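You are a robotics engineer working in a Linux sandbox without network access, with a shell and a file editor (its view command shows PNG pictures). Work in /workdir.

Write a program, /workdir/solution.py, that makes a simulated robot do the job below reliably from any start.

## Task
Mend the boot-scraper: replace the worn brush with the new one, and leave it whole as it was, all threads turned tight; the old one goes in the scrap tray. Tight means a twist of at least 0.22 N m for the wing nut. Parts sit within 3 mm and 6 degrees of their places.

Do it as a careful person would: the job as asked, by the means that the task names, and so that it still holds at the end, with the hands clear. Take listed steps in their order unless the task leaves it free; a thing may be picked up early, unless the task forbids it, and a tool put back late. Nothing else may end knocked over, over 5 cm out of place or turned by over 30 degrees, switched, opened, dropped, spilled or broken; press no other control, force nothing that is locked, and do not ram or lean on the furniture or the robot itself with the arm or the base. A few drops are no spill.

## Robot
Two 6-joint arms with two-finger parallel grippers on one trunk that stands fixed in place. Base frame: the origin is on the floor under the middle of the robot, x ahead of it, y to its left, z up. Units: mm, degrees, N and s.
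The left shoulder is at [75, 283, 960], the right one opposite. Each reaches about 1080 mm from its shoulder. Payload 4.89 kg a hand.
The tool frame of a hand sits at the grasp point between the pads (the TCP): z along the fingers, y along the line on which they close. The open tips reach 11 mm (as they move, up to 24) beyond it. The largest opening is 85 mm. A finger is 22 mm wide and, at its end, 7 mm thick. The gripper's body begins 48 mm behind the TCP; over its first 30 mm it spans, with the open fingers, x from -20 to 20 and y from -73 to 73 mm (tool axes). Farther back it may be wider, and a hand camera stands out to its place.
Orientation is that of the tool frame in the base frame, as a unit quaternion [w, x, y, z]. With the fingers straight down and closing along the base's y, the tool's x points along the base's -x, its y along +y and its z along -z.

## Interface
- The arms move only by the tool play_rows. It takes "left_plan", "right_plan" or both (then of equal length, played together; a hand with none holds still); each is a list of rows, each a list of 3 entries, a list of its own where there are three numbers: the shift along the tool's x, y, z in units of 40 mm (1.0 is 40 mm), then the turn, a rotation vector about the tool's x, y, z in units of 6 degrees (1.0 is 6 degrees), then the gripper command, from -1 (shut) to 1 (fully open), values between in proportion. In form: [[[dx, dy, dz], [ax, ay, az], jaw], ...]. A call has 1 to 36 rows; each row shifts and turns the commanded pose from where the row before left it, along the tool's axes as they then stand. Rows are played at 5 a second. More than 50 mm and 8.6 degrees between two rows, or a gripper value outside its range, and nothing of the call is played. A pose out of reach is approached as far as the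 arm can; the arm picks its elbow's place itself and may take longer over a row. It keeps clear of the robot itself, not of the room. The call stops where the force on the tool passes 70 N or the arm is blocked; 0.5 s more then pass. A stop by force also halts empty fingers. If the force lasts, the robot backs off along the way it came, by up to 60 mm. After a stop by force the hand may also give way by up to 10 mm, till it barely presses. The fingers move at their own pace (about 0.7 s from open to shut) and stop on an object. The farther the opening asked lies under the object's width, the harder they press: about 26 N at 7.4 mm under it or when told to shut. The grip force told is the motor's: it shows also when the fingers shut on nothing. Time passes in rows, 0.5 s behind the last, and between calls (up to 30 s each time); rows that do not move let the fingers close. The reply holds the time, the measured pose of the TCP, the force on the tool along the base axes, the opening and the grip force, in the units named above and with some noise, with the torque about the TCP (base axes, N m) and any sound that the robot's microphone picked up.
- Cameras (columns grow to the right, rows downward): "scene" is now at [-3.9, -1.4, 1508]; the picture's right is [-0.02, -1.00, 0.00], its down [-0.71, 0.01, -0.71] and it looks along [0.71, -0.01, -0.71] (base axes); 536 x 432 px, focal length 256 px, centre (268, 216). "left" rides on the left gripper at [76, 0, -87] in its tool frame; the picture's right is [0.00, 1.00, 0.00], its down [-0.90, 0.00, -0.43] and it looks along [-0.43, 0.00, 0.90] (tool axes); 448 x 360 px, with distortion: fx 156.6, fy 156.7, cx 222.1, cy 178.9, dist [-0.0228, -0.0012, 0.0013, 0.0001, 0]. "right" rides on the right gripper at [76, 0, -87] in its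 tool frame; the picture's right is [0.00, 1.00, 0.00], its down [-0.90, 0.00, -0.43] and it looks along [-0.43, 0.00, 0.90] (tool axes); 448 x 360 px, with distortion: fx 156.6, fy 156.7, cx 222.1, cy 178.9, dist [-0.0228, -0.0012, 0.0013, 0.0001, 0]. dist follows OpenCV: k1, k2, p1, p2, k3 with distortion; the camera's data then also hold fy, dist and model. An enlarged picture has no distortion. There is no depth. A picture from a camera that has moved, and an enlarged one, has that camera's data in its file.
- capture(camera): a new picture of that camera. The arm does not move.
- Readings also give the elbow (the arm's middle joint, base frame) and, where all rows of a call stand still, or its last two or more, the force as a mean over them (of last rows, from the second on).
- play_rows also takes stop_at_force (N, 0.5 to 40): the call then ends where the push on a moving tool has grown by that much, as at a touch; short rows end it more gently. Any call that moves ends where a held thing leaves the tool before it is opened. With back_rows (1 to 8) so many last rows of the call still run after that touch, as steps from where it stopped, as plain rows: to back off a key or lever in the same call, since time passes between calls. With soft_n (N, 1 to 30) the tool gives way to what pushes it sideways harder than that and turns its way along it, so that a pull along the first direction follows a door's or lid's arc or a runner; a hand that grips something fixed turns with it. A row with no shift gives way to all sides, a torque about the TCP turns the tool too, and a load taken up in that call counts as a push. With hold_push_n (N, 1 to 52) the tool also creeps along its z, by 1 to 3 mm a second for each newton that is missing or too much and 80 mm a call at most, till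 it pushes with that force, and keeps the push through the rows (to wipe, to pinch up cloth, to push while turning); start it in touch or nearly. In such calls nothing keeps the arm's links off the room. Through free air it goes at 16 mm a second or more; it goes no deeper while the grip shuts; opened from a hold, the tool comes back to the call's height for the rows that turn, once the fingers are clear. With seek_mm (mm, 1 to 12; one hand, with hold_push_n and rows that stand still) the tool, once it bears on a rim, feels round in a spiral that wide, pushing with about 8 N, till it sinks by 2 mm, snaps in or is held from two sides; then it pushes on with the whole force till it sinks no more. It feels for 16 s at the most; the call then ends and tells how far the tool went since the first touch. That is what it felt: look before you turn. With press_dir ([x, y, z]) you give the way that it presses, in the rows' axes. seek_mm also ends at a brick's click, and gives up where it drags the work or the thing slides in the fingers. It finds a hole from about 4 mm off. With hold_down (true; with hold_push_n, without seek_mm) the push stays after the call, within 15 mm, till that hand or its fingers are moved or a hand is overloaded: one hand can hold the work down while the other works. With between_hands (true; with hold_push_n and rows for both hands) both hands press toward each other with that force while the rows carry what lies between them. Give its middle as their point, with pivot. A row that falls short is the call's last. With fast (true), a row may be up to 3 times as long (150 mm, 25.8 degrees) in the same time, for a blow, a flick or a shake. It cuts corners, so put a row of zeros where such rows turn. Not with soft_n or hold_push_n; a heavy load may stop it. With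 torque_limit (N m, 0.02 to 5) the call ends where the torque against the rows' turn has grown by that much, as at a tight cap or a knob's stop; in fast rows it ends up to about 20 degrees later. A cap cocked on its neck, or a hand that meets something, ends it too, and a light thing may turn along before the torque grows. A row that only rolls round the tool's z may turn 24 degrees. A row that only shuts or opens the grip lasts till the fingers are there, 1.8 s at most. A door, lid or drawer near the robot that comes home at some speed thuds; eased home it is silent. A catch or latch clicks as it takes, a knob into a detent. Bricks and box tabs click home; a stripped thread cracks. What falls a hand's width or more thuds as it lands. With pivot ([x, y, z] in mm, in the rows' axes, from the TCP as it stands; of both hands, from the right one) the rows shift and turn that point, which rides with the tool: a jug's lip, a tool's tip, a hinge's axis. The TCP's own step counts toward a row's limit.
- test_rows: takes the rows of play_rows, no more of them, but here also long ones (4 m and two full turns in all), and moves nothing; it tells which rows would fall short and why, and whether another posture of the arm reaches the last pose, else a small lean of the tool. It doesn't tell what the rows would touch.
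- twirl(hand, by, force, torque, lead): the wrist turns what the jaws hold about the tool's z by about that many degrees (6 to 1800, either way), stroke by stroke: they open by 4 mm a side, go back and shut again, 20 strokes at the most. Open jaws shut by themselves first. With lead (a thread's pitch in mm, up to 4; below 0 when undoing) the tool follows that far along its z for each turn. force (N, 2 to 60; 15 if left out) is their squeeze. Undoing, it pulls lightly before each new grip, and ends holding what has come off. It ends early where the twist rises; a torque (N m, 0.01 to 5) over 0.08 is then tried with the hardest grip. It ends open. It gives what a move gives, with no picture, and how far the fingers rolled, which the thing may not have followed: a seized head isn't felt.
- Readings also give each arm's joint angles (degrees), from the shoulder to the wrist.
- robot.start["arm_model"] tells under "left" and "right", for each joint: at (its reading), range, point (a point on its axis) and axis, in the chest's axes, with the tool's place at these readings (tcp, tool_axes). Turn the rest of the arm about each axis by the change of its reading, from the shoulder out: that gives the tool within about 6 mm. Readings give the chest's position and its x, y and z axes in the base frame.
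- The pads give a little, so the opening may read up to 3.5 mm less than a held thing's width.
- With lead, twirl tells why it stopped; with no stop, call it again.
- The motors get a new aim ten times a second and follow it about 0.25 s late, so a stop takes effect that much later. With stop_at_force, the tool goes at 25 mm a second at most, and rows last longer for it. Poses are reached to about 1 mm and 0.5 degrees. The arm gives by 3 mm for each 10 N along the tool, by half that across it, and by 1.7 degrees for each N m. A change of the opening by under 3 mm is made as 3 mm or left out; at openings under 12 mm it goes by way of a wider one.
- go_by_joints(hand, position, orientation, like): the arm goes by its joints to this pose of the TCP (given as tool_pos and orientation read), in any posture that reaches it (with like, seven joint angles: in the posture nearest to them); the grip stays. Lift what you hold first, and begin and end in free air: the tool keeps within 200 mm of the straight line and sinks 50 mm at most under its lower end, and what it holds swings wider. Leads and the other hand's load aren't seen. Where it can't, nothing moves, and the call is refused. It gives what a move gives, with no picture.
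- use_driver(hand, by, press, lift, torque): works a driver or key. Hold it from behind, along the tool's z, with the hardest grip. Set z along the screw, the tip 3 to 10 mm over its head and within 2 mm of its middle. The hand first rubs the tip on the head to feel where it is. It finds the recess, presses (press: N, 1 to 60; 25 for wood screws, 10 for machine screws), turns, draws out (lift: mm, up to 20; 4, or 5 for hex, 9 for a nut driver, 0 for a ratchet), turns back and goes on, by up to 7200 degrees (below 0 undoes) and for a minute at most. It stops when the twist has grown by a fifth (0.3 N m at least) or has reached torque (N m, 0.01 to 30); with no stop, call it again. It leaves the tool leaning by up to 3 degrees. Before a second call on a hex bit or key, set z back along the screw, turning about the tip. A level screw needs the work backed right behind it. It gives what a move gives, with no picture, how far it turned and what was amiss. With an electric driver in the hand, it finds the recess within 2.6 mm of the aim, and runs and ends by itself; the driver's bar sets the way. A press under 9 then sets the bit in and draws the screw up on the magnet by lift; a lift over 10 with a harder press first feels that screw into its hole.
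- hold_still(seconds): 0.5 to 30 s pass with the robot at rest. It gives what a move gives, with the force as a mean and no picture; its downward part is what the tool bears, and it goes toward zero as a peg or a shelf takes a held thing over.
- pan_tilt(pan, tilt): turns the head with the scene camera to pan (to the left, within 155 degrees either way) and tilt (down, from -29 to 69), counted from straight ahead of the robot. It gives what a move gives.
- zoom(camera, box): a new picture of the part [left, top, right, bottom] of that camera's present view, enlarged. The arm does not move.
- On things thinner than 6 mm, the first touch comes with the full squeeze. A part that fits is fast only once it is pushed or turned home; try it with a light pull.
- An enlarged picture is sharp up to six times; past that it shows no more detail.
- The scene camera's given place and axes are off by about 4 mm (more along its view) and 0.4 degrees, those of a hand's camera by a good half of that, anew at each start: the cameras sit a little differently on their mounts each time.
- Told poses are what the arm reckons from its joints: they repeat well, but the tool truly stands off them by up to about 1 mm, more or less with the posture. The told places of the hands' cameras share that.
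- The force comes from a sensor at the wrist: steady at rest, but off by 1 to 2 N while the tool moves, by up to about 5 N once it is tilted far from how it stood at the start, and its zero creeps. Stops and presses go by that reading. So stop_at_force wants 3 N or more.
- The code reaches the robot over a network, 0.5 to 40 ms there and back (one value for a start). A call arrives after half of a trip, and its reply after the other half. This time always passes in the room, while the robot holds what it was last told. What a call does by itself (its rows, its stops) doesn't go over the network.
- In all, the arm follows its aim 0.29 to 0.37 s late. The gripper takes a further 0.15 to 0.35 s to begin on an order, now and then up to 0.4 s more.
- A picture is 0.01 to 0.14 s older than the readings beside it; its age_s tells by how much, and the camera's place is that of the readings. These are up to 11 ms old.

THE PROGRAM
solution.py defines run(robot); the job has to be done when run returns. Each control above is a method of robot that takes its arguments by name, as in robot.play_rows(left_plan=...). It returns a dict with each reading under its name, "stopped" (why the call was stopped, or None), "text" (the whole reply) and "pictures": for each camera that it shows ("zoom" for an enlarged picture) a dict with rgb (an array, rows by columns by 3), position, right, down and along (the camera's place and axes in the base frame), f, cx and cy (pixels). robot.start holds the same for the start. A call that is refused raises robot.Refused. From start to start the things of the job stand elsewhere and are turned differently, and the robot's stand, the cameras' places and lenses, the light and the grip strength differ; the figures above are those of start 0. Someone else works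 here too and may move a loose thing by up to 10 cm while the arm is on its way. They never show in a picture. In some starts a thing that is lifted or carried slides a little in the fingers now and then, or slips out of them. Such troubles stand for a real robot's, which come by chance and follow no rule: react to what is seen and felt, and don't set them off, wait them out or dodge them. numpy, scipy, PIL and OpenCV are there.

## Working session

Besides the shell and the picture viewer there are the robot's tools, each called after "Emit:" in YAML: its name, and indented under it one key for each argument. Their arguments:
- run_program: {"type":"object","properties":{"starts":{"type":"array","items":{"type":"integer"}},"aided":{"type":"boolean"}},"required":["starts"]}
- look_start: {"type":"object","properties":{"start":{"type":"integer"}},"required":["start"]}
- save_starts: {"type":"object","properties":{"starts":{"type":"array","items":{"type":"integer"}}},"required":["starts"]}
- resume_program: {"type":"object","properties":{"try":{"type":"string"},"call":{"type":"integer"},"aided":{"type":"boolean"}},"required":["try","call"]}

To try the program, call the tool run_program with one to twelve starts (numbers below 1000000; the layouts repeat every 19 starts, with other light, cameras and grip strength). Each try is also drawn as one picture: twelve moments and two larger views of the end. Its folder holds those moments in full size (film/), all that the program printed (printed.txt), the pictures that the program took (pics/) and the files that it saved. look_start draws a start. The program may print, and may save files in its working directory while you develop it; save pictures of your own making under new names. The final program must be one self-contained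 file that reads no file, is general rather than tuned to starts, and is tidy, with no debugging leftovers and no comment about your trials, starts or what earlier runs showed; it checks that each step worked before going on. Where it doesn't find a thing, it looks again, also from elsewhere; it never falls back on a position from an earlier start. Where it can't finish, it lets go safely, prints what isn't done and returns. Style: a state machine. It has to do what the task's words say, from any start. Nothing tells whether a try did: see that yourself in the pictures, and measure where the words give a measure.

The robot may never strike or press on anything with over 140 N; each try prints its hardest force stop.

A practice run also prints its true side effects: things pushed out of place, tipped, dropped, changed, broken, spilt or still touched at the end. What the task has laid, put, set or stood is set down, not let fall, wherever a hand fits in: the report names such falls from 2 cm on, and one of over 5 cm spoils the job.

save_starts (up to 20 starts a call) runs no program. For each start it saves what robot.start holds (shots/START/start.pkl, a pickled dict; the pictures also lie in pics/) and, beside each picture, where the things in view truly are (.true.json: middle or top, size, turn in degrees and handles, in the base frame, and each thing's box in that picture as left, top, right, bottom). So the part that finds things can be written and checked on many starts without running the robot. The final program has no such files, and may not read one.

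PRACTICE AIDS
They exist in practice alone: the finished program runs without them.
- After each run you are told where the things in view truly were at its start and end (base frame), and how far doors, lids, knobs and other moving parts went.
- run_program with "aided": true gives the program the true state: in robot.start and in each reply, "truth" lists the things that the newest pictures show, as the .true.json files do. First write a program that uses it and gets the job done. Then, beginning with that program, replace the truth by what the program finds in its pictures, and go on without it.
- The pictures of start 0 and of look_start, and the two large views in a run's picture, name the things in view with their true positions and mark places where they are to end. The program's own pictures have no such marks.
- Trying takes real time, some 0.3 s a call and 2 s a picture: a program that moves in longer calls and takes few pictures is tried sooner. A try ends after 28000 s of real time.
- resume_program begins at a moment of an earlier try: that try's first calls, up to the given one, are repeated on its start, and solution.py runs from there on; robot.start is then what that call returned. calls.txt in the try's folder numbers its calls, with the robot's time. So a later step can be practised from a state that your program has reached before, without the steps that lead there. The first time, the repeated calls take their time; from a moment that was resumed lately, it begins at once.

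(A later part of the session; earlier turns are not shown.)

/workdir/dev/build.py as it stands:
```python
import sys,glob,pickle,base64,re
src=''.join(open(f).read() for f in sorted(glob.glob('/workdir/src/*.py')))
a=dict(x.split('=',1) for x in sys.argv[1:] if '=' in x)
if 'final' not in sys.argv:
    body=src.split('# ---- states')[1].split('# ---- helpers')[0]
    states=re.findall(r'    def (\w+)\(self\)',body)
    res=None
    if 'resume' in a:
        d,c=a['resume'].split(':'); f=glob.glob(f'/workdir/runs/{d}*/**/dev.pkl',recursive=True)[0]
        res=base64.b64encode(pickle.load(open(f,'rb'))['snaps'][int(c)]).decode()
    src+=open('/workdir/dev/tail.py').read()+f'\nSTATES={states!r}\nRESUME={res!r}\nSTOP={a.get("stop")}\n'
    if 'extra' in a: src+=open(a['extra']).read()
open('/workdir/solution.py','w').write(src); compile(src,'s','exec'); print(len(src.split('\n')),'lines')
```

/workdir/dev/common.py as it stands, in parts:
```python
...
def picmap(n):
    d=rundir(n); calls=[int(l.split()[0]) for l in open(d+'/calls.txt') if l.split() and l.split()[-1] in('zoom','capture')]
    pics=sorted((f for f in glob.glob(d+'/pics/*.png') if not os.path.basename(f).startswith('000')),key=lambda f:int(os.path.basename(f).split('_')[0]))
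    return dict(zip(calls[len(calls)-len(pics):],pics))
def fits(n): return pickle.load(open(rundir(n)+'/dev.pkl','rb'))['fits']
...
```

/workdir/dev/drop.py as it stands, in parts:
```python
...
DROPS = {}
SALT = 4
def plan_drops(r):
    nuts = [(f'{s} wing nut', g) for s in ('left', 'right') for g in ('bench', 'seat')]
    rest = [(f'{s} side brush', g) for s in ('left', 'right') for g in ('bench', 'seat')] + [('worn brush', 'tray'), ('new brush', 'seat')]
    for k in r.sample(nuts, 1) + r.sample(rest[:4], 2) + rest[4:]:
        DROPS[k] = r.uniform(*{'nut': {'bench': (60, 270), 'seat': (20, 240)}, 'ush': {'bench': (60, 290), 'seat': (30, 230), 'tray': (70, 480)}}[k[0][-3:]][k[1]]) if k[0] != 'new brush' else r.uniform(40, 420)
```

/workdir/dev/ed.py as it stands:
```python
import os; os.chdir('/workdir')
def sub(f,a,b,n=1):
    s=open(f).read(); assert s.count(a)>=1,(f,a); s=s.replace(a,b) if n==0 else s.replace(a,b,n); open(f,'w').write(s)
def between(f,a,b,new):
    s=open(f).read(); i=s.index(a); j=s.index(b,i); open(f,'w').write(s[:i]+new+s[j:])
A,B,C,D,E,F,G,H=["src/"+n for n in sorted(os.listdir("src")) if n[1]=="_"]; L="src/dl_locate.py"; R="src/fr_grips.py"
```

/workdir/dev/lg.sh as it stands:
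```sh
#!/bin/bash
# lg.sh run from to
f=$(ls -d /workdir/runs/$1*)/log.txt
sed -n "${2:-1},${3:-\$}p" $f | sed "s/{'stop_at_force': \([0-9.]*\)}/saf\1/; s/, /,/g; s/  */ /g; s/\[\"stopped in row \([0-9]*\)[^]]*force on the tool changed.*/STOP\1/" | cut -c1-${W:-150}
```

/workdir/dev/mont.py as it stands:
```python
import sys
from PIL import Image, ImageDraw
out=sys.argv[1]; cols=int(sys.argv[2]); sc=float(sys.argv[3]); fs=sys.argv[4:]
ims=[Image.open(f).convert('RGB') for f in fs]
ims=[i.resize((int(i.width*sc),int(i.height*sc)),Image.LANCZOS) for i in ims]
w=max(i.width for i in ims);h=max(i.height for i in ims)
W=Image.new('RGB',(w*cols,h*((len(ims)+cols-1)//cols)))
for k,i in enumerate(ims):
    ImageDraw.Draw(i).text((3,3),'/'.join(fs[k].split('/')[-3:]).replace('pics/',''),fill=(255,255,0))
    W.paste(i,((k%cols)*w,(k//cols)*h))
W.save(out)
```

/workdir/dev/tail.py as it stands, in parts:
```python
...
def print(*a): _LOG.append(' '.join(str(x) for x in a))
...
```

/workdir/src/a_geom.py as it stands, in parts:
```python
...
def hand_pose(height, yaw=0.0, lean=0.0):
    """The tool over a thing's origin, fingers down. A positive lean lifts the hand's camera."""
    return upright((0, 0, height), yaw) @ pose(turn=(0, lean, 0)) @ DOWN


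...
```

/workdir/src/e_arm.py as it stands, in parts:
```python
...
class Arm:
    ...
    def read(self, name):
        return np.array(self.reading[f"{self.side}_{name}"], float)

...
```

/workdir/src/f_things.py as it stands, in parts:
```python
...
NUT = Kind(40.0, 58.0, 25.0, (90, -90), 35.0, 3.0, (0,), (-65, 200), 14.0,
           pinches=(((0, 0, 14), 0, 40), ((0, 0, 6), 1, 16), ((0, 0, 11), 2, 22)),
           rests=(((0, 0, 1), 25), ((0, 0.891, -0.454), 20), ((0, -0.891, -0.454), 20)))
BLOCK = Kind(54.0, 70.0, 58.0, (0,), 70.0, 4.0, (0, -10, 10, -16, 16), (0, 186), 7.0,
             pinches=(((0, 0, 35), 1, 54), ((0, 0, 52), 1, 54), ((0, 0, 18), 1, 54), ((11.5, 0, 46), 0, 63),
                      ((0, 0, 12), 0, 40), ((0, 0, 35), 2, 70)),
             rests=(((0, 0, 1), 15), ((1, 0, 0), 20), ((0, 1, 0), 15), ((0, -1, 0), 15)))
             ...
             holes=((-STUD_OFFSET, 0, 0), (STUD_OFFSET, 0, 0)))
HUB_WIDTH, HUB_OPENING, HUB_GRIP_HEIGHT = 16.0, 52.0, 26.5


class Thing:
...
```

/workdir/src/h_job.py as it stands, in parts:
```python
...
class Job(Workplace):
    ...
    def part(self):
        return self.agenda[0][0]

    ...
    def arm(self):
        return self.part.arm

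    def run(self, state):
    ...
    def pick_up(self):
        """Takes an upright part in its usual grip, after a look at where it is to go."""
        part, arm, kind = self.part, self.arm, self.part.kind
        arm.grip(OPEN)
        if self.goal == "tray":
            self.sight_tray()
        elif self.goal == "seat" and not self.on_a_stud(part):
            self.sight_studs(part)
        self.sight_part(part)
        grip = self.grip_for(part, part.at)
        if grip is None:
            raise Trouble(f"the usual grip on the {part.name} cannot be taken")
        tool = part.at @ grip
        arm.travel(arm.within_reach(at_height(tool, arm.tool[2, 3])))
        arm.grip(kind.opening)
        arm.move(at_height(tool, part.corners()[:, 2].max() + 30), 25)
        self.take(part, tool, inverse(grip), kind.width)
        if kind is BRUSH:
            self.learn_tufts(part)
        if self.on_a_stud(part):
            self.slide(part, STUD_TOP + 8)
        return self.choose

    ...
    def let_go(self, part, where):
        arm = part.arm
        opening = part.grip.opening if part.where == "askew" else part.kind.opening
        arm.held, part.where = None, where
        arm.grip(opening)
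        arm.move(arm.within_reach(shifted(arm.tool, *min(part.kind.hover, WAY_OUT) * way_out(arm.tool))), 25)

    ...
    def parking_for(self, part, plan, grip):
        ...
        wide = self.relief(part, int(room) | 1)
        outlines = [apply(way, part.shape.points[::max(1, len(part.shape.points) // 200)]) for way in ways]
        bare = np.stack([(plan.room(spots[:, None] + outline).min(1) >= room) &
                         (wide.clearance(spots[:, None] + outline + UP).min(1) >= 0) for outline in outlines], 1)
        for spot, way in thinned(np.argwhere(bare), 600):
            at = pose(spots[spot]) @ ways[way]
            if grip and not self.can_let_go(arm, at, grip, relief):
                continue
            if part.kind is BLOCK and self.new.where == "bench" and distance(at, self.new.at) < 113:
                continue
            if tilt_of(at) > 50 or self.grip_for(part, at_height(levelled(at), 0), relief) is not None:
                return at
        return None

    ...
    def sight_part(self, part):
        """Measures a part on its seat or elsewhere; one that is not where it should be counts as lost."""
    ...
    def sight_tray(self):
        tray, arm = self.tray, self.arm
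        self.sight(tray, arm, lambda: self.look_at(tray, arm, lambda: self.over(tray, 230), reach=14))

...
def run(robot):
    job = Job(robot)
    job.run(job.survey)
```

View /workdir/pics/m.png

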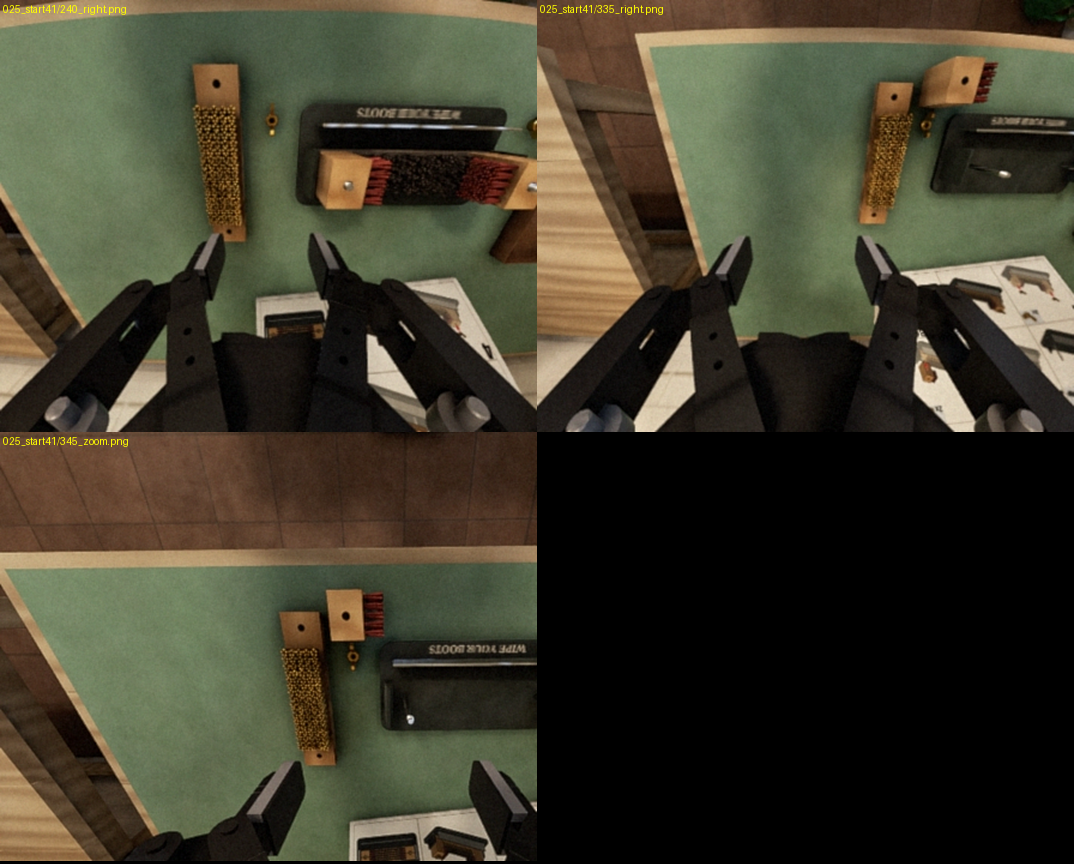

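```bash
cd /workdir && python3 - <<'E'
import sys; sys.path.insert(0,'dev')
from ed import *
sub(F,"HUB_WIDTH, HUB_OPENING, HUB_GRIP_HEIGHT = 16.0, 52.0, 26.5\n","HUB_WIDTH, HUB_OPENING, HUB_GRIP_HEIGHT = 16.0, 52.0, 26.5\nRELEASE = 18.0              # by which the fingers open to let a part go, at the most\n")
sub(H,'''part.where == "askew" else part.kind.opening
''','''part.where == "askew" else min(part.kind.opening, arm.width + RELEASE)
''')
sub(H,'''            if part.kind is BLOCK and self.new.where''','''            if part.kind is NUT and not (grip or arm.fits(at @ hand_pose(HUB_GRIP_HEIGHT), HUB_WIDTH + RELEASE, wide)):
                continue
            if part.kind is BLOCK and self.new.where''')
sub(H,'''        if self.goal == "tray":
            self.sight_tray()
        grips = makeshift''','''        if self.goal == "tray":
            self.sight_tray()
        if part.where == "bench":
            self.sight_part(part)
        grips = makeshift''')
E
python3 dev/build.py >/dev/null; OMP_NUM_THREADS=1 python3 dev/mock.py | cut -c1-200; python3 - <<'E'
import sys; sys.path.insert(0,'/workdir/dev')
from common import *
for n in ('024_start34','024_start41'):
    L=open(f'/workdir/runs/{n}/calls.txt').read().split('\n')
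    s=''.join({'play_rows':'.','zoom':'Z','capture':'C'}.get(l.split()[-1],'?') for l in L if l)
    print(n); 
    for i in range(300,len(s),100): print(i+1,s[i:i+100])
E
```

```text
0 [785. 100.] [ -76. -388.] 103 [-70 200] [ -65 -205] [   0 -196] (0, 0) [  0 196] (0, 0) tray163 (180, 0) (180, 0) (0, 0) (0, 0) 0.4
1 [785. -50.] [ 109. -256.] 91 [-65 200] [ -65 -200] [   0 -201] (0, 0) [  0 201] (0, 0) tray144 (180, 0) (180, 0) (0, 0) (0, 0) 0.4
2 [ 735. -100.] [  20. -422.] -99 [-70 200] [ -65 -205] [   0 -196] (0, 0) [  0 196] (0, 0) tray179 (180, 0) (0, 0) (0, 0) (0, 0) 0.4
3 [885.  50.] [  -2. -245.] 176 [-65 200] [-115 -165] [-125 -126] (0, 10) [  0 201] (0, 0) tray16 (180, 10) None (0, 10) (0, 0) 0.4
4 [685.   0.] [  36. -276.] 24 [-70 200] [ -65 -205] [-120 -176] (0, 0) [  0 196] (0, 0) tray251 (180, 0) (0, 0) (0, 0) (0, 0) 0.4
5 [ 735. -100.] [ -43. -273.] -13 [-70 200] [-115 -175] [-125 -136] (0, 0) [  0 196] (0, 0) tray179 (180, 0) (0, 0) (0, 0) (0, 0) 0.4
6 [ 785. -100.] [  26. -340.] -164 [-70 200] [ -65 -205] [   0 -196] (0, 0) [  0 196] (0, 0) tray132 (180, 0) (180, 0) (0, 0) (0, 0) 0.4
7 [685.   0.] [  14. -292.] -92 [-70 200] [ -65 -205] [-120 -176] (0, 0) [  0 196] (0, 0) tray251 (180, 0) (0, 0) (0, 0) (0, 0) 0.4
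8 [785. -50.] [ -17. -284.] -128 [-65 200] [ -65 -200] [-120 -171] (0, 0) [  0 201] (0, 0) tray144 (180, 0) (180, 0) (0, 0) (0, 0) 0.4
9 [735.   0.] [  71. -295.] -7 [-70 200] [ -65 -205] [   0 -196] (0, 0) [  0 196] (0, 0) tray202 (180, 0) (0, 0) (0, 0) (0, 0) 0.4
10 [785. -50.] [ -41. -347.] -29 [-65 200] [ -65 -200] [   0 -201] (0, 0) [  0 201] (0, 0) tray144 (180, 0) (0, 0) (0, 0) (0, 0) 0.4
11 [835. 100.] [  47. -354.] -150 [-70 200] [ -65 -205] [   0 -196] (0, 0) [  0 196] (0, 0) tray114 (180, 0) (0, 15) (0, 0) (0, 0) 0.4
12 [685. -50.] [ -44. -390.] -147 [-65 200] [ -65 -200] [   0 -201] (0, 0) [  0 201] (0, 0) tray240 (180, 0) (180, 0) (0, 0) (0, 0) 0.4
13 [735. 100.] [  -5. -294.] -92 [-70 200] [ -70 -190] [-120 -156] (0, 0) [  0 196] (0, 0) tray212 (180, 0) (0, 0) (0, 0) (0, 0) 0.4
14 [685. 100.] [  55. -370.] 116 [-70 200] [ -65 -205] [   0 -196] (0, 0) [  0 196] (0, 0) tray261 (180, 0) (180, 0) (0, 0) (0, 0) 0.4
15 [785.   0.] [  36. -299.] 84 [-70 200] [ -65 -205] [ -75 -266] (0, 0) [  0 196] (0, 0) tray154 (180, 0) (180, 0) (0, 0) (0, 0) 0.4
16 [ 785. -100.] [ -13. -232.] 178 [-70 200] [-120 -150] [-125 -111] (0, 0) [  0 196] (0, 0) tray132 (180, 0) (180, 0) (0, 0) (0, 0) 0.4
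17 [785.   0.] [  80. -232.] -159 [-70 200] [ -65 -205] [ -85 -266] (0, 0) [  0 196] (0, 0) tray154 (180, 0) (180, 0) (0, 0) (0, 0) 0.4
18 [835.   0.] [ -24. -298.] -100 [-70 200] [ -80 -190] [-120 -156] (0, 0) [  0 196] (0, 0) tray105 (180, 0) (0, 0) (0, 0) (0, 0) 0.4
024_start34
301 ....Z.Z...Z..Z..Z.Z.Z.....Z.Z..Z..Z......Z..Z..Z..Z..Z.Z.Z....Z...Z..Z......Z..Z..Z..Z..Z.Z.Z....Z..
401 ZZ..Z...Z.Z.Z.Z.Z.Z.ZZ..Z......Z..Z..Z...........................................ZZ.................
501 .......ZZ...ZZ..Z......Z..Z..Z.......................................................ZZ.
024_start41
301 ..Z.Z.Z..Z...Z...Z.C.................Z.Z.Z..Z...Z...Z.Z.Z..Z.....Z.Z....Z..Z..Z.Z.Z.....Z.Z..Z..Z...
401 ...Z..Z..Z..Z..Z..Z..ZZ.Z..Z...Z..Z..Z.Z.Z....Z...Z..Z......Z..Z..Z..Z..Z.Z.Z....Z..ZZ..Z......Z..Z.
501 .Z...........................................................ZZ...ZZ..Z......Z..Z..Z................
601 ...........................................ZZ.
```

```bash
cd /workdir && n=$(grep -n "^STATE pick_up call 389" runs/025_start41/log.txt | cut -d: -f1); W=150 dev/lg.sh 025_start41 $((n-22)) $((n+42)) | sed 's/ T\[[^]]*\]//'; python3 - <<'E'
import sys; sys.path.insert(0,'/workdir/dev')
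from common import *
import subprocess
pm=picmap('024_start41'); pn=picmap('024_start34')
sel=[k for k in sorted(pm) if 385<k<440]; print(sel)
subprocess.run(['python3','dev/mont.py','pics/m.png','5','0.6',*[str(pm[k]) for k in sel],str(pn[482]),str(pn[483])])
E
```

```text
 #370 t684.3 r n27 saf4.56 p[884.5,50.2,879.3] y-89.8 l25.2 F[0.2,-0.1,-1.2] w53.9 
FIT tufts pic371 q0.94 [884.56 51.06 114.81] yaw -89.8 tilt 0.3 | T new brush [886.0,50.0] z115.0 y-90.0 t1
STATE slide_down call 371 t684.3 new brush>seat cpu 25
 #372 t686.0 r n3 p[884.6,50.6,872.2] y-90.0 l25.2 F[0.1,-0.3,-1.0] w53.9 
 #373 t693.0 r n32 p[884.4,50.1,866.0] y-90.0 l25.2 F[0.1,0.4,-1.1] w53.9 
FIT tufts pic374 q0.93 [884.19 50.93 101.53] yaw -89.9 tilt 0.3 | T new brush [886.0,50.0] z102.0 y-90.0 t0
 #375 t694.7 r n3 p[884.6,50.2,860.7] y-90.0 l25.2 F[0.4,0.3,-0.9] w53.9 
 #376 t701.8 r n32 p[884.0,49.5,857.1] y-90.0 l25.2 F[0.0,-0.2,-0.8] w53.9 
FIT tufts pic377 q0.93 [883.8 50.28 92.67] yaw -89.9 tilt 0.3 | T new brush [885.0,49.0] z93.0 y-90.0 t0
 #378 t705.2 r n12 saf10.0 p[884.7,50.2,811.6] y-90.0 l25.2 F[0.5,0.3,-0.5] w53.9 
FIT tufts pic379 q0.93 [884.52 50.96 47.17] yaw -89.9 tilt 0.3 | T new brush [886.0,50.0] z48.0 y-90.0 t0
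 #380 t707.8 r n8 saf10.0 p[884.6,50.1,781.0] y-90.0 l25.2 F[-0.1,0.4,-0.1] w53.9 
FIT tufts pic381 q0.93 [884.45 50.9 16.51] yaw -89.9 tilt 0.3 | T new brush [886.0,50.0] z17.0 y-90.0 t0
 #382 t710.8 r n13 saf7.0 p[884.7,50.2,775.5] y-90.1 l25.4 F[0.8,0.1,2.1] w53.9 STOP11
 #383 t712.1 r n1 p[884.6,50.2,775.5] y-89.9 l25.4 F[0.7,0.1,1.5] w66.4 
 #384 t713.6 r n4 p[884.1,50.1,845.5] y-89.9 l25.4 F[0.2,0.7,0.5] w66.4 
 #385 t714.9 r n3 p[883.2,50.4,888.5] y-89.9 l25.4 F[0.3,0.5,1.0] w66.4 
 #386 t716.6 r n5 p[824.0,-83.4,889.4] y-89.9 l0.4 F[-0.3,0.5,-0.2] w66.4 
FIT pic387 stud q0.82 [884.28 -53.93 106.5 ] yaw 0.1 tilt 0.0 
 #388 t718.7 r n6 p[791.5,104.3,888.3] y-89.9 l0.5 F[-0.8,-0.6,0.5] w66.4 
FIT pic389 stud q0.78 [884.11 155.96 106.5 ] yaw 0.1 tilt 0.0 
STATE choose call 389 t718.7 new brush>seat cpu 27
STATE pick_up call 389 t718.7 right side brush>seat cpu 27
 #390 t720.0 r n1 p[791.6,104.1,888.2] y-89.9 l0.5 F[-0.6,-0.6,0.4] w85.3 
 #391 t725.5 r n24 p[824.4,-24.6,889.0] y89.8 l0.3 F[-0.3,0.4,0.2] w85.3 
FIT pic392 stud q0.77 [884.16 -54.22 106.5 ] yaw 0.0 tilt 0.0 
 #393 t727.2 r n5 p[763.7,-130.0,889.0] y90.1 l9.8 F[-0.7,0.2,0.2] w85.3 
 #394 t728.3 r n2 p[764.1,-129.5,866.9] y90.1 l9.8 F[-0.2,-0.1,0.7] w85.3 
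FIT pic395 block q0.84 [ 764.08 -130.32 -0. ] yaw 90.0 tilt 0.0 | T side brush [765.0,-120.0] z0.0 y90.0 t0
 #396 t729.4 r n2 p[763.8,-130.6,866.7] y90.1 l9.8 F[0.1,-0.5,1.0] w85.3 
 #397 t730.7 r n1 p[763.8,-130.6,866.7] y90.1 l9.8 F[0.2,0.0,0.7] w70.5 
 #398 t732.0 r n3 p[764.0,-130.5,839.0] y90.1 l10.3 F[-0.1,0.2,1.0] w70.5 
 #399 t734.5 r n9 saf10.0 p[764.8,-130.2,797.0] y90.1 l10.3 F[-0.2,0.4,1.3] w70.5 
 #400 t736.5 r n1 p[764.7,-129.8,797.1] y90.0 l10.2 F[0.2,0.2,1.5] w53.9 
STATE choose call 400 t736.5 right side brush>seat cpu 27
STATE put_on call 400 t736.5 right side brush>seat cpu 27
 #401 t739.2 r n4 saf4.5 p[764.6,-129.7,846.7] y90.0 l10.1 F[-0.6,0.0,-1.0] w53.9 
FIT pic402 block q0.87 [ 764.48 -130.13 49.72] yaw 90.0 tilt 0.3 | T side brush [765.0,-120.0] z50.0 y90.0 t0
 #403 t744.7 r n9 saf4.52 p[884.2,-141.6,846.4] y90.0 l10.2 F[-0.5,0.1,-1.0] w53.9 
 #404 t748.0 r n5 saf4.5 p[884.8,-141.4,912.2] y90.0 l10.1 F[0.1,-0.2,-1.0] w53.9 
FIT pic405 block q0.84 [ 884.58 -141.9 115.26] yaw 90.0 tilt 0.4 | T side brush [885.0,-132.0] z115.0 y90.0 t0
 #406 t752.2 r n6 saf4.52 p[883.5,-53.9,911.7] y90.0 l10.1 F[-0.4,-0.2,-0.7] w53.9 
 #407 t753.1 r n1 saf4.54 p[884.3,-53.8,912.2] y90.1 l10.1 F[-0.2,0.1,-0.5] w53.9 
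FIT pic408 block q0.81 [884.55 -54.44 115.31] yaw 90.1 tilt 0.3 | T side brush [886.0,-44.0] z115.0 y90.0 t1
STATE slide_down call 408 t753.1 right side brush>seat cpu 27
 #409 t754.4 r n3 p[883.8,-54.0,904.7] y90.1 l10.1 F[0.2,-0.1,-0.5] w53.9 
 #410 t761.5 r n32 p[884.1,-53.0,899.3] y90.1 l10.1 F[0.0,-0.5,-0.5] w53.9 
FIT pic411 block q0.83 [884.35 -53.66 102.43] yaw 90.1 tilt 0.3 | T side brush [885.0,-43.0] z102.0 y90.0 t1
 #412 t762.8 r n3 p[884.1,-53.1,894.2] y90.1 l10.1 F[0.2,-0.2,-0.7] w53.9 
 #413 t769.9 r n32 p[884.1,-52.3,888.3] y90.1 l10.3 F[-0.2,-1.2,-0.7] w53.9 
FIT pic414 block q0.86 [884.32 -52.83 91.42] yaw 90.1 tilt 0.2 | T side brush [885.0,-43.0] z91.0 y90.0 t1
 #415 t773.0 r n12 saf10.0 p[884.4,-52.6,842.1] y90.0 l10.6 F[-0.7,-0.3,-0.3] w53.9 
FIT pic416 block q0.71 [884.6 -53.25 45.27] yaw 90.0 tilt 0.2 | T side brush [886.0,-43.0] z45.0 y90.0 t1
 #417 t774.4 r n3 saf10.0 p[884.3,-52.7,831.4] y90.0 l10.6 F[-0.4,-0.4,-0.5] w53.9 
FIT pic418 block q0.63 [884.48 -53.36 34.61] yaw 90.0 tilt 0.1 | T side brush [885.0,-43.0] z34.0 y90.0 t0
 #419 t776.6 r n13 saf4.0 p[884.5,-52.6,827.3] y90.1 l10.4 F[0.0,-0.2,0.9] w53.9 STOP9
 #420 t778.0 r n1 p[884.5,-52.6,827.3] y90.1 l10.4 F[-0.1,-0.2,0.0] w70.5 
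 #421 t779.4 r n4 p[883.7,-52.8,897.6] y90.1 l10.4 F[-0.2,-0.3,-0.4] w70.5 
 #422 t780.5 r n2 p[884.0,-54.7,896.7] y90.0 l10.4 F[-0.7,-0.2,-0.2] w70.5 
FIT pic423 block q0.66 [884.23 -53.04 30. ] yaw 90.0 tilt 0.0 | T side brush [885.0,-43.0] z30.0 y90.0 t0
STATE choose call 423 t780.5 right side brush>seat cpu 27
 #424 t784.3 r n15 p[479.8,-368.6,1077.1] y0.1 l0.3 F[-0.3,0.5,0.0] w70.5 
STATE pick_up call 424 t784.3 left side brush>seat cpu 27
 #425 t785.6 l n1 p[480.8,469.4,1080.4] y0.1 l0.1 F[0.3,-0.2,0.0] w85.3 
 #426 t789.1 l n14 p[821.9,127.4,891.0] y-90.1 l0.3 F[0.1,-0.1,0.0] w85.3 
[389, 391, 394, 397, 404, 407, 410, 413, 416, 419, 422, 423, 425, 428, 432, 435, 438]
```

View /workdir/pics/m.png

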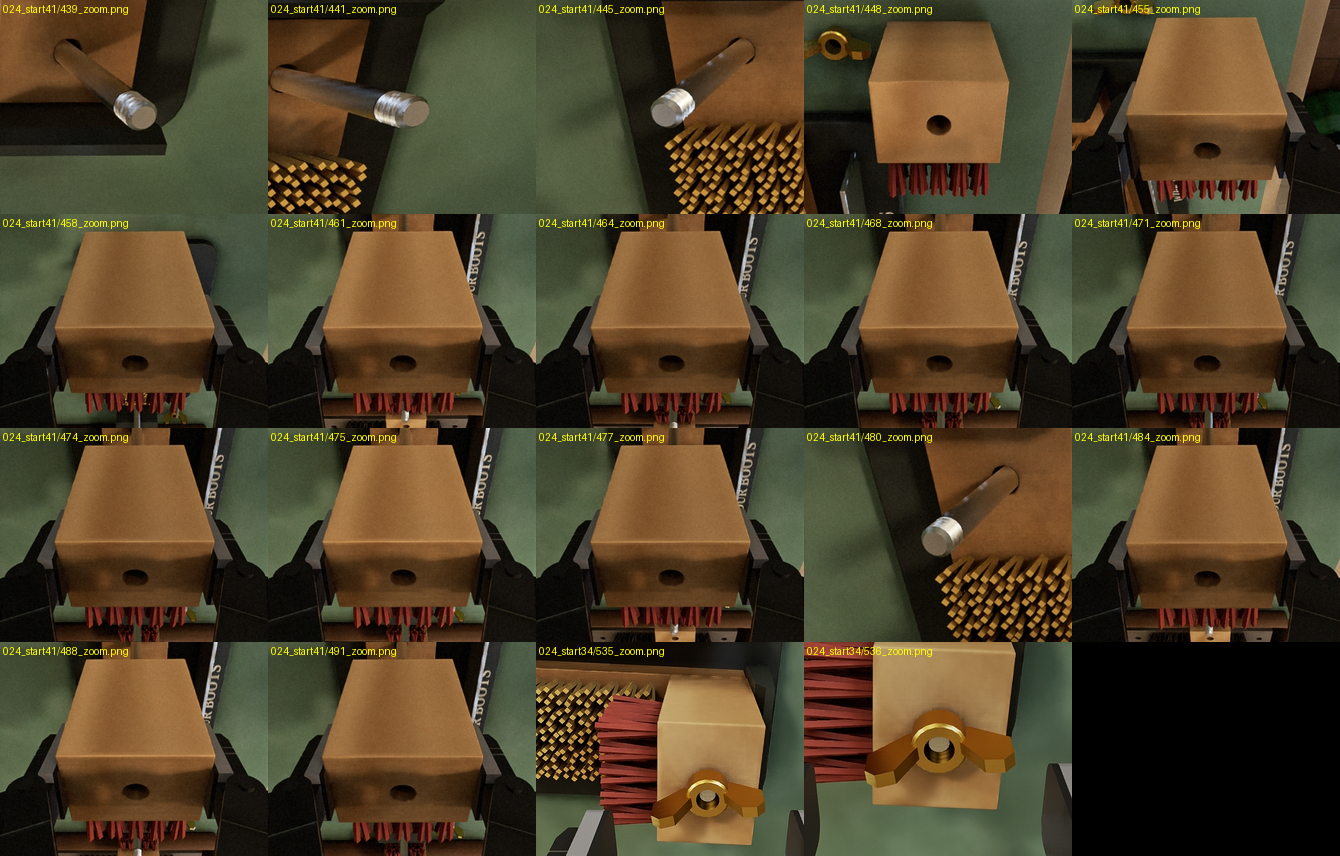

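```bash
cd /workdir && sed -i 's/^SALT = 4/SALT = 5/; s/for k in r.sample(nuts, 1) + r.sample(rest\[:4\], 2) + rest\[4:\]:/for k in nuts + r.sample(rest[:4], 1):/' dev/drop.py && python3 dev/build.py extra=dev/drop.py
```

```text
2257 lines
```

Emit:
run_program:
  starts: [62,60,54,51,56,61,55,53]
  aided: true

```text
start 62: the program ran to its end; ended at 1302 s after 760 calls; force stops 0; side effects: none; picture: runs/026_start62/film.png
truly, at the start (base frame, mm): new brush middle [692.0, -373.0, 761.0], turned -13.0 degrees; side brush middle [735.0, -7.0, 805.0], turned -90.0 degrees; side brush middle [735.0, -193.0, 805.0], turned 90.0 degrees; wing nut middle [735.0, 5.0, 851.0], turned -90.0 degrees; wing nut middle [735.0, -205.0, 851.0], turned -90.0 degrees; worn brush middle [735.0, -100.0, 773.0], turned -90.0 degrees; boots scrap top [755.0, 200.0, 744.0], turned 0.0 degrees; scrap tray middle [755.0, 200.0, 755.0], turned 0.0 degrees
truly, at the end (base frame, mm): new brush middle [736.0, -102.0, 773.0], turned -90.0 degrees; side brush middle [736.0, -8.0, 805.0], turned -90.0 degrees; side brush middle [735.0, -195.0, 805.0], turned 90.0 degrees; wing nut middle [736.0, 4.0, 851.0], turned -70.0 degrees; wing nut middle [735.0, -206.0, 851.0], turned -75.0 degrees; worn brush middle [756.0, 202.0, 765.0], turned 180.0 degrees; boots scrap top [755.0, 200.0, 744.0], turned 0.0 degrees; scrap tray middle [755.0, 200.0, 755.0], turned 0.0 degrees
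lay_down: the left wing nut left the fingers
lay_down: the right wing nut left the fingers
put_on: the left side brush left the fingers
put_on: the left wing nut left the fingers
The left wing nut is tight: 0.41 N m.
put_on: the right wing nut left the fingers
The right wing nut is tight: 0.57 N m.
Done: the new brush is in, both wing nuts are tight and the worn brush is in the scrap tray.

start 60: the program ran to its end; ended at 1719 s after 934 calls; force stops 0; side effects: none; picture: runs/026_start60/film.png
truly, at the start (base frame, mm): new brush middle [883.0, -195.0, 761.0], turned 176.0 degrees; side brush middle [885.0, 143.0, 805.0], turned -90.0 degrees; side brush middle [885.0, -43.0, 805.0], turned 90.0 degrees; wing nut middle [885.0, 155.0, 851.0], turned -90.0 degrees; wing nut middle [885.0, -55.0, 851.0], turned -90.0 degrees; worn brush middle [885.0, 50.0, 773.0], turned -90.0 degrees; boots scrap top [905.0, 350.0, 744.0], turned 0.0 degrees
truly, at the end (base frame, mm): new brush middle [887.0, 50.0, 773.0], turned -90.0 degrees; side brush middle [887.0, 145.0, 805.0], turned -90.0 degrees; side brush middle [887.0, -42.0, 805.0], turned 90.0 degrees; wing nut middle [886.0, 156.0, 851.0], turned 107.0 degrees; wing nut middle [886.0, -54.0, 851.0], turned 111.0 degrees; worn brush middle [906.0, 350.0, 765.0], turned -180.0 degrees; boots scrap top [905.0, 350.0, 744.0], turned 0.0 degrees
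lay_down: the left wing nut left the fingers
take_anyhow: the fingers did not get the left wing nut
lay_down: the right wing nut left the fingers
lay_down: the right side brush left the fingers
put_on: the left wing nut left the fingers
The left wing nut is tight: 0.50 N m.
pick_up: the right wing nut is not where it was left
put_on: the right wing nut left the fingers
The right wing nut is tight: 0.48 N m.
Done: the new brush is in, both wing nuts are tight and the worn brush is in the scrap tray.

start 54: the program ran to its end; ended at 968 s after 563 calls; force stops 0; side effects: none; picture: runs/026_start54/film.png
truly, at the start (base frame, mm): new brush middle [772.0, -332.0, 761.0], turned 178.0 degrees; side brush middle [785.0, -7.0, 805.0], turned -90.0 degrees; side brush middle [785.0, -193.0, 805.0], turned 90.0 degrees; wing nut middle [785.0, 5.0, 851.0], turned -90.0 degrees; wing nut middle [785.0, -205.0, 851.0], turned -90.0 degrees; worn brush middle [785.0, -100.0, 773.0], turned -90.0 degrees; boots scrap top [805.0, 200.0, 744.0], turned 0.0 degrees
truly, at the end (base frame, mm): new brush middle [786.0, -101.0, 773.0], turned 90.0 degrees; side brush middle [786.0, -7.0, 805.0], turned -90.0 degrees; side brush middle [785.0, -193.0, 805.0], turned 90.0 degrees; wing nut middle [642.0, 20.0, 747.0], turned -70.0 degrees; wing nut middle [660.0, -259.0, 751.0], turned 0.0 degrees; worn brush middle [806.0, 203.0, 765.0], turned -180.0 degrees; boots scrap top [805.0, 200.0, 744.0], turned 0.0 degrees; scrap tray middle [805.0, 200.0, 755.0], turned 0.0 degrees; boot-scraper base middle [773.0, -100.0, 793.0], turned -90.0 degrees; leaflet middle [1030.0, -105.0, 873.0], turned -93.0 degrees
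lay_down: the left wing nut left the fingers
lay_down: the right wing nut left the fingers
put_on: the right side brush left the fingers
put_on: the left wing nut left the fingers
Traceback (most recent call last):
  File "solution.py", line 2211, in run
    try: job.run(getattr(job, first))
         ~~~~~~~^^^^^^^^^^^^^^^^^^^^^
  File "solution.py", line 1523, in run
    state = state()
  File "solution.py", line 2208, in g
    return f()
  File "solution.py", line 1734, in search
    at = self.make_out(part, guess, relief)
  File "solution.py", line 1343, in make_out
    clues = [Clues(view, shape, relief) for view in views]
             ~~~~~^^^^^^^^^^^^^^^^^^^^^
  File "solution.py", line 684, in __init__
    odds = colour_odds(view, 0.6 * shape.spacing * scale, pixels[bare])
  File "solution.py", line 578, in colour_odds
    found = sample(tones, bench_pixels)
  File "solution.py", line 405, in sample
    values = cv2.remap(image, padded, None, cv2.INTER_LINEAR, borderMode=border)
cv2.error: OpenCV(4.12.0) /io/opencv/modules/imgproc/src/imgwarp.cpp:1703: error: (-215:Assertion failed) !_map1.empty() in function 'remap'

start 51: the program ran to its end; ended at 265 s after 157 calls; force stops 0; side effects: none; picture: runs/026_start51/film.png
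truly, at the start (base frame, mm): new brush middle [730.0, -194.0, 761.0], turned -92.0 degrees; side brush middle [735.0, 193.0, 805.0], turned -90.0 degrees; side brush middle [735.0, 7.0, 805.0], turned 90.0 degrees; wing nut middle [735.0, 205.0, 851.0], turned -90.0 degrees; wing nut middle [735.0, -5.0, 851.0], turned -90.0 degrees; worn brush middle [735.0, 100.0, 773.0], turned -90.0 degrees; boots scrap top [755.0, 400.0, 744.0], turned 0.0 degrees; scrap tray middle [755.0, 400.0, 755.0], turned 0.0 degrees; boot-scraper base middle [722.0, 100.0, 793.0], turned -90.0 degrees
truly, at the end (base frame, mm): new brush middle [730.0, -194.0, 761.0], turned -92.0 degrees; side brush middle [735.0, 194.0, 805.0], turned -90.0 degrees; side brush middle [735.0, 7.0, 805.0], turned 90.0 degrees; wing nut middle [589.0, 219.0, 747.0], turned 110.0 degrees; wing nut middle [735.0, -5.0, 851.0], turned -90.0 degrees; worn brush middle [735.0, 100.0, 773.0], turned -90.0 degrees; boots scrap top [755.0, 400.0, 744.0], turned 0.0 degrees; scrap tray middle [755.0, 400.0, 755.0], turned 0.0 degrees
lay_down: the left wing nut left the fingers
The left wing nut is not to be found.
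Not done: left wing nut to the bench; right wing nut to the bench; right side brush to the bench; left side brush to the bench; worn brush to the tray; new brush to the seat; right side brush to the seat; left side brush to the seat; left wing nut to the seat; right wing nut to the seat

start 56: the program ran to its end; ended at 1344 s after 744 calls; force stops 0; side effects: none; picture: runs/026_start56/film.png
truly, at the start (base frame, mm): new brush middle [811.0, -298.0, 761.0], turned -100.0 degrees; side brush middle [835.0, 93.0, 805.0], turned -90.0 degrees; side brush middle [835.0, -93.0, 805.0], turned 90.0 degrees; wing nut middle [835.0, 105.0, 851.0], turned -90.0 degrees; wing nut middle [835.0, -105.0, 851.0], turned -90.0 degrees; worn brush middle [835.0, 0.0, 773.0], turned -90.0 degrees; boots scrap top [855.0, 300.0, 744.0], turned 0.0 degrees
truly, at the end (base frame, mm): new brush middle [835.0, -1.0, 773.0], turned -91.0 degrees; side brush middle [835.0, 91.0, 805.0], turned -91.0 degrees; side brush middle [833.0, -95.0, 805.0], turned 89.0 degrees; wing nut middle [835.0, 103.0, 851.0], turned 108.0 degrees; wing nut middle [833.0, -107.0, 851.0], turned -71.0 degrees; worn brush middle [857.0, 302.0, 765.0], turned -179.0 degrees; boots scrap top [855.0, 300.0, 744.0], turned 0.0 degrees
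lay_down: the left wing nut left the fingers
pick_up: the left wing nut is not where it was left
lay_down: the right wing nut left the fingers
put_on: the right side brush left the fingers
put_on: the left wing nut left the fingers
The left wing nut is tight: 0.55 N m.
put_on: the right wing nut left the fingers
The right wing nut is tight: 0.48 N m.
Done: the new brush is in, both wing nuts are tight and the worn brush is in the scrap tray.

start 61: the program ran to its end; ended at 1277 s after 718 calls; force stops 0; side effects: none; picture: runs/026_start61/film.png
truly, at the start (base frame, mm): new brush middle [721.0, -276.0, 761.0], turned 24.0 degrees; side brush middle [685.0, 93.0, 805.0], turned -90.0 degrees; side brush middle [685.0, -93.0, 805.0], turned 90.0 degrees; wing nut middle [685.0, 105.0, 851.0], turned -90.0 degrees; wing nut middle [685.0, -105.0, 851.0], turned -90.0 degrees; worn brush middle [685.0, 0.0, 773.0], turned -90.0 degrees; boots scrap top [705.0, 300.0, 744.0], turned 0.0 degrees; scrap tray middle [705.0, 300.0, 755.0], turned 0.0 degrees; boot-scraper base middle [672.0, 0.0, 793.0], turned -90.0 degrees
truly, at the end (base frame, mm): new brush middle [683.0, 3.0, 773.0], turned -89.0 degrees; side brush middle [683.0, 97.0, 805.0], turned -89.0 degrees; side brush middle [686.0, -90.0, 805.0], turned 91.0 degrees; wing nut middle [682.0, 108.0, 851.0], turned 118.0 degrees; wing nut middle [685.0, -102.0, 851.0], turned -66.0 degrees; worn brush middle [707.0, 303.0, 765.0], turned -180.0 degrees; boots scrap top [705.0, 300.0, 744.0], turned 0.0 degrees; scrap tray middle [705.0, 300.0, 755.0], turned 0.0 degrees
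lay_down: the left wing nut left the fingers
lay_down: the right wing nut left the fingers
lay_down: the left side brush left the fingers
put_on: something is in the way of the new brush
put_on: the left wing nut left the fingers
The left wing nut is tight: 0.40 N m.
pick_up: the right wing nut is not where it was left
put_on: the right wing nut left the fingers
The right wing nut is tight: 0.45 N m.
Done: the new brush is in, both wing nuts are tight and the worn brush is in the scrap tray.

start 55: the program ran to its end; ended at 1274 s after 740 calls; force stops 0; side effects: none; picture: runs/026_start55/film.png
truly, at the start (base frame, mm): new brush middle [865.0, -232.0, 761.0], turned -159.0 degrees; side brush middle [785.0, 93.0, 805.0], turned -90.0 degrees; side brush middle [785.0, -93.0, 805.0], turned 90.0 degrees; wing nut middle [785.0, 105.0, 851.0], turned -90.0 degrees; wing nut middle [785.0, -105.0, 851.0], turned -90.0 degrees; worn brush middle [785.0, 0.0, 773.0], turned -90.0 degrees; boots scrap top [805.0, 300.0, 744.0], turned 0.0 degrees
truly, at the end (base frame, mm): new brush middle [785.0, 0.0, 773.0], turned 90.0 degrees; side brush middle [785.0, 94.0, 805.0], turned -90.0 degrees; side brush middle [786.0, -94.0, 805.0], turned 90.0 degrees; wing nut middle [640.0, 120.0, 747.0], turned -69.0 degrees; wing nut middle [715.0, -200.0, 751.0], turned 0.0 degrees; worn brush middle [807.0, 302.0, 765.0], turned 180.0 degrees; boots scrap top [805.0, 301.0, 744.0], turned 0.0 degrees; boot-scraper base middle [772.0, 0.0, 793.0], turned -90.0 degrees; leaflet middle [1114.0, -21.0, 873.0], turned -88.0 degrees; scrap tray middle [805.0, 301.0, 755.0], turned 0.0 degrees
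lay_down: the left wing nut left the fingers
take_anyhow: the left wing nut left the fingers
lay_down: the right wing nut left the fingers
put_on: the left side brush left the fingers
take_anyhow: the left wing nut is not where it was left
take_anyhow: the fingers did not get the left wing nut
take_anyhow: the fingers did not get the left wing nut
Traceback (most recent call last):
  File "solution.py", line 2211, in run
    try: job.run(getattr(job, first))
         ~~~~~~~^^^^^^^^^^^^^^^^^^^^^
  File "solution.py", line 1523, in run
    state = state()
  File "solution.py", line 2208, in g
    return f()
  File "solution.py", line 1734, in search
    at = self.make_out(part, guess, relief)
  File "solution.py", line 1343, in make_out
    clues = [Clues(view, shape, relief) for view in views]
             ~~~~~^^^^^^^^^^^^^^^^^^^^^
  File "solution.py", line 684, in __init__
    odds = colour_odds(view, 0.6 * shape.spacing * scale, pixels[bare])
  File "solution.py", line 578, in colour_odds
    found = sample(tones, bench_pixels)
  File "solution.py", line 405, in sample
    values = cv2.remap(image, padded, None, cv2.INTER_LINEAR, borderMode=border)
cv2.error: OpenCV(4.12.0) /io/opencv/modules/imgproc/src/imgwarp.cpp:1703: error: (-215:Assertion failed) !_map1.empty() in function 'remap'

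start 53: the program ran to its end; ended at 1419 s after 810 calls; force stops 0; side effects: none; picture: runs/026_start53/film.png
truly, at the start (base frame, mm): new brush middle [821.0, -299.0, 761.0], turned 84.0 degrees; side brush middle [785.0, 93.0, 805.0], turned -90.0 degrees; side brush middle [785.0, -93.0, 805.0], turned 90.0 degrees; wing nut middle [785.0, 105.0, 851.0], turned -90.0 degrees; wing nut middle [785.0, -105.0, 851.0], turned -90.0 degrees; worn brush middle [785.0, 0.0, 773.0], turned -90.0 degrees; boots scrap top [805.0, 300.0, 744.0], turned 0.0 degrees
truly, at the end (base frame, mm): new brush middle [786.0, 0.0, 773.0], turned 90.0 degrees; side brush middle [786.0, 93.0, 805.0], turned -90.0 degrees; side brush middle [785.0, -94.0, 805.0], turned 90.0 degrees; wing nut middle [785.0, 105.0, 851.0], turned -74.0 degrees; wing nut middle [784.0, -105.0, 851.0], turned -68.0 degrees; worn brush middle [808.0, 304.0, 765.0], turned 180.0 degrees; boots scrap top [805.0, 300.0, 744.0], turned 0.0 degrees
lay_down: the left wing nut left the fingers
lay_down: the right wing nut left the fingers
put_on: the right side brush left the fingers
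put_on: the left wing nut left the fingers
The left wing nut is tight: 0.49 N m.
put_on: the right wing nut left the fingers
The right wing nut is tight: 0.39 N m.
Done: the new brush is in, both wing nuts are tight and the worn brush is in the scrap tray.
```

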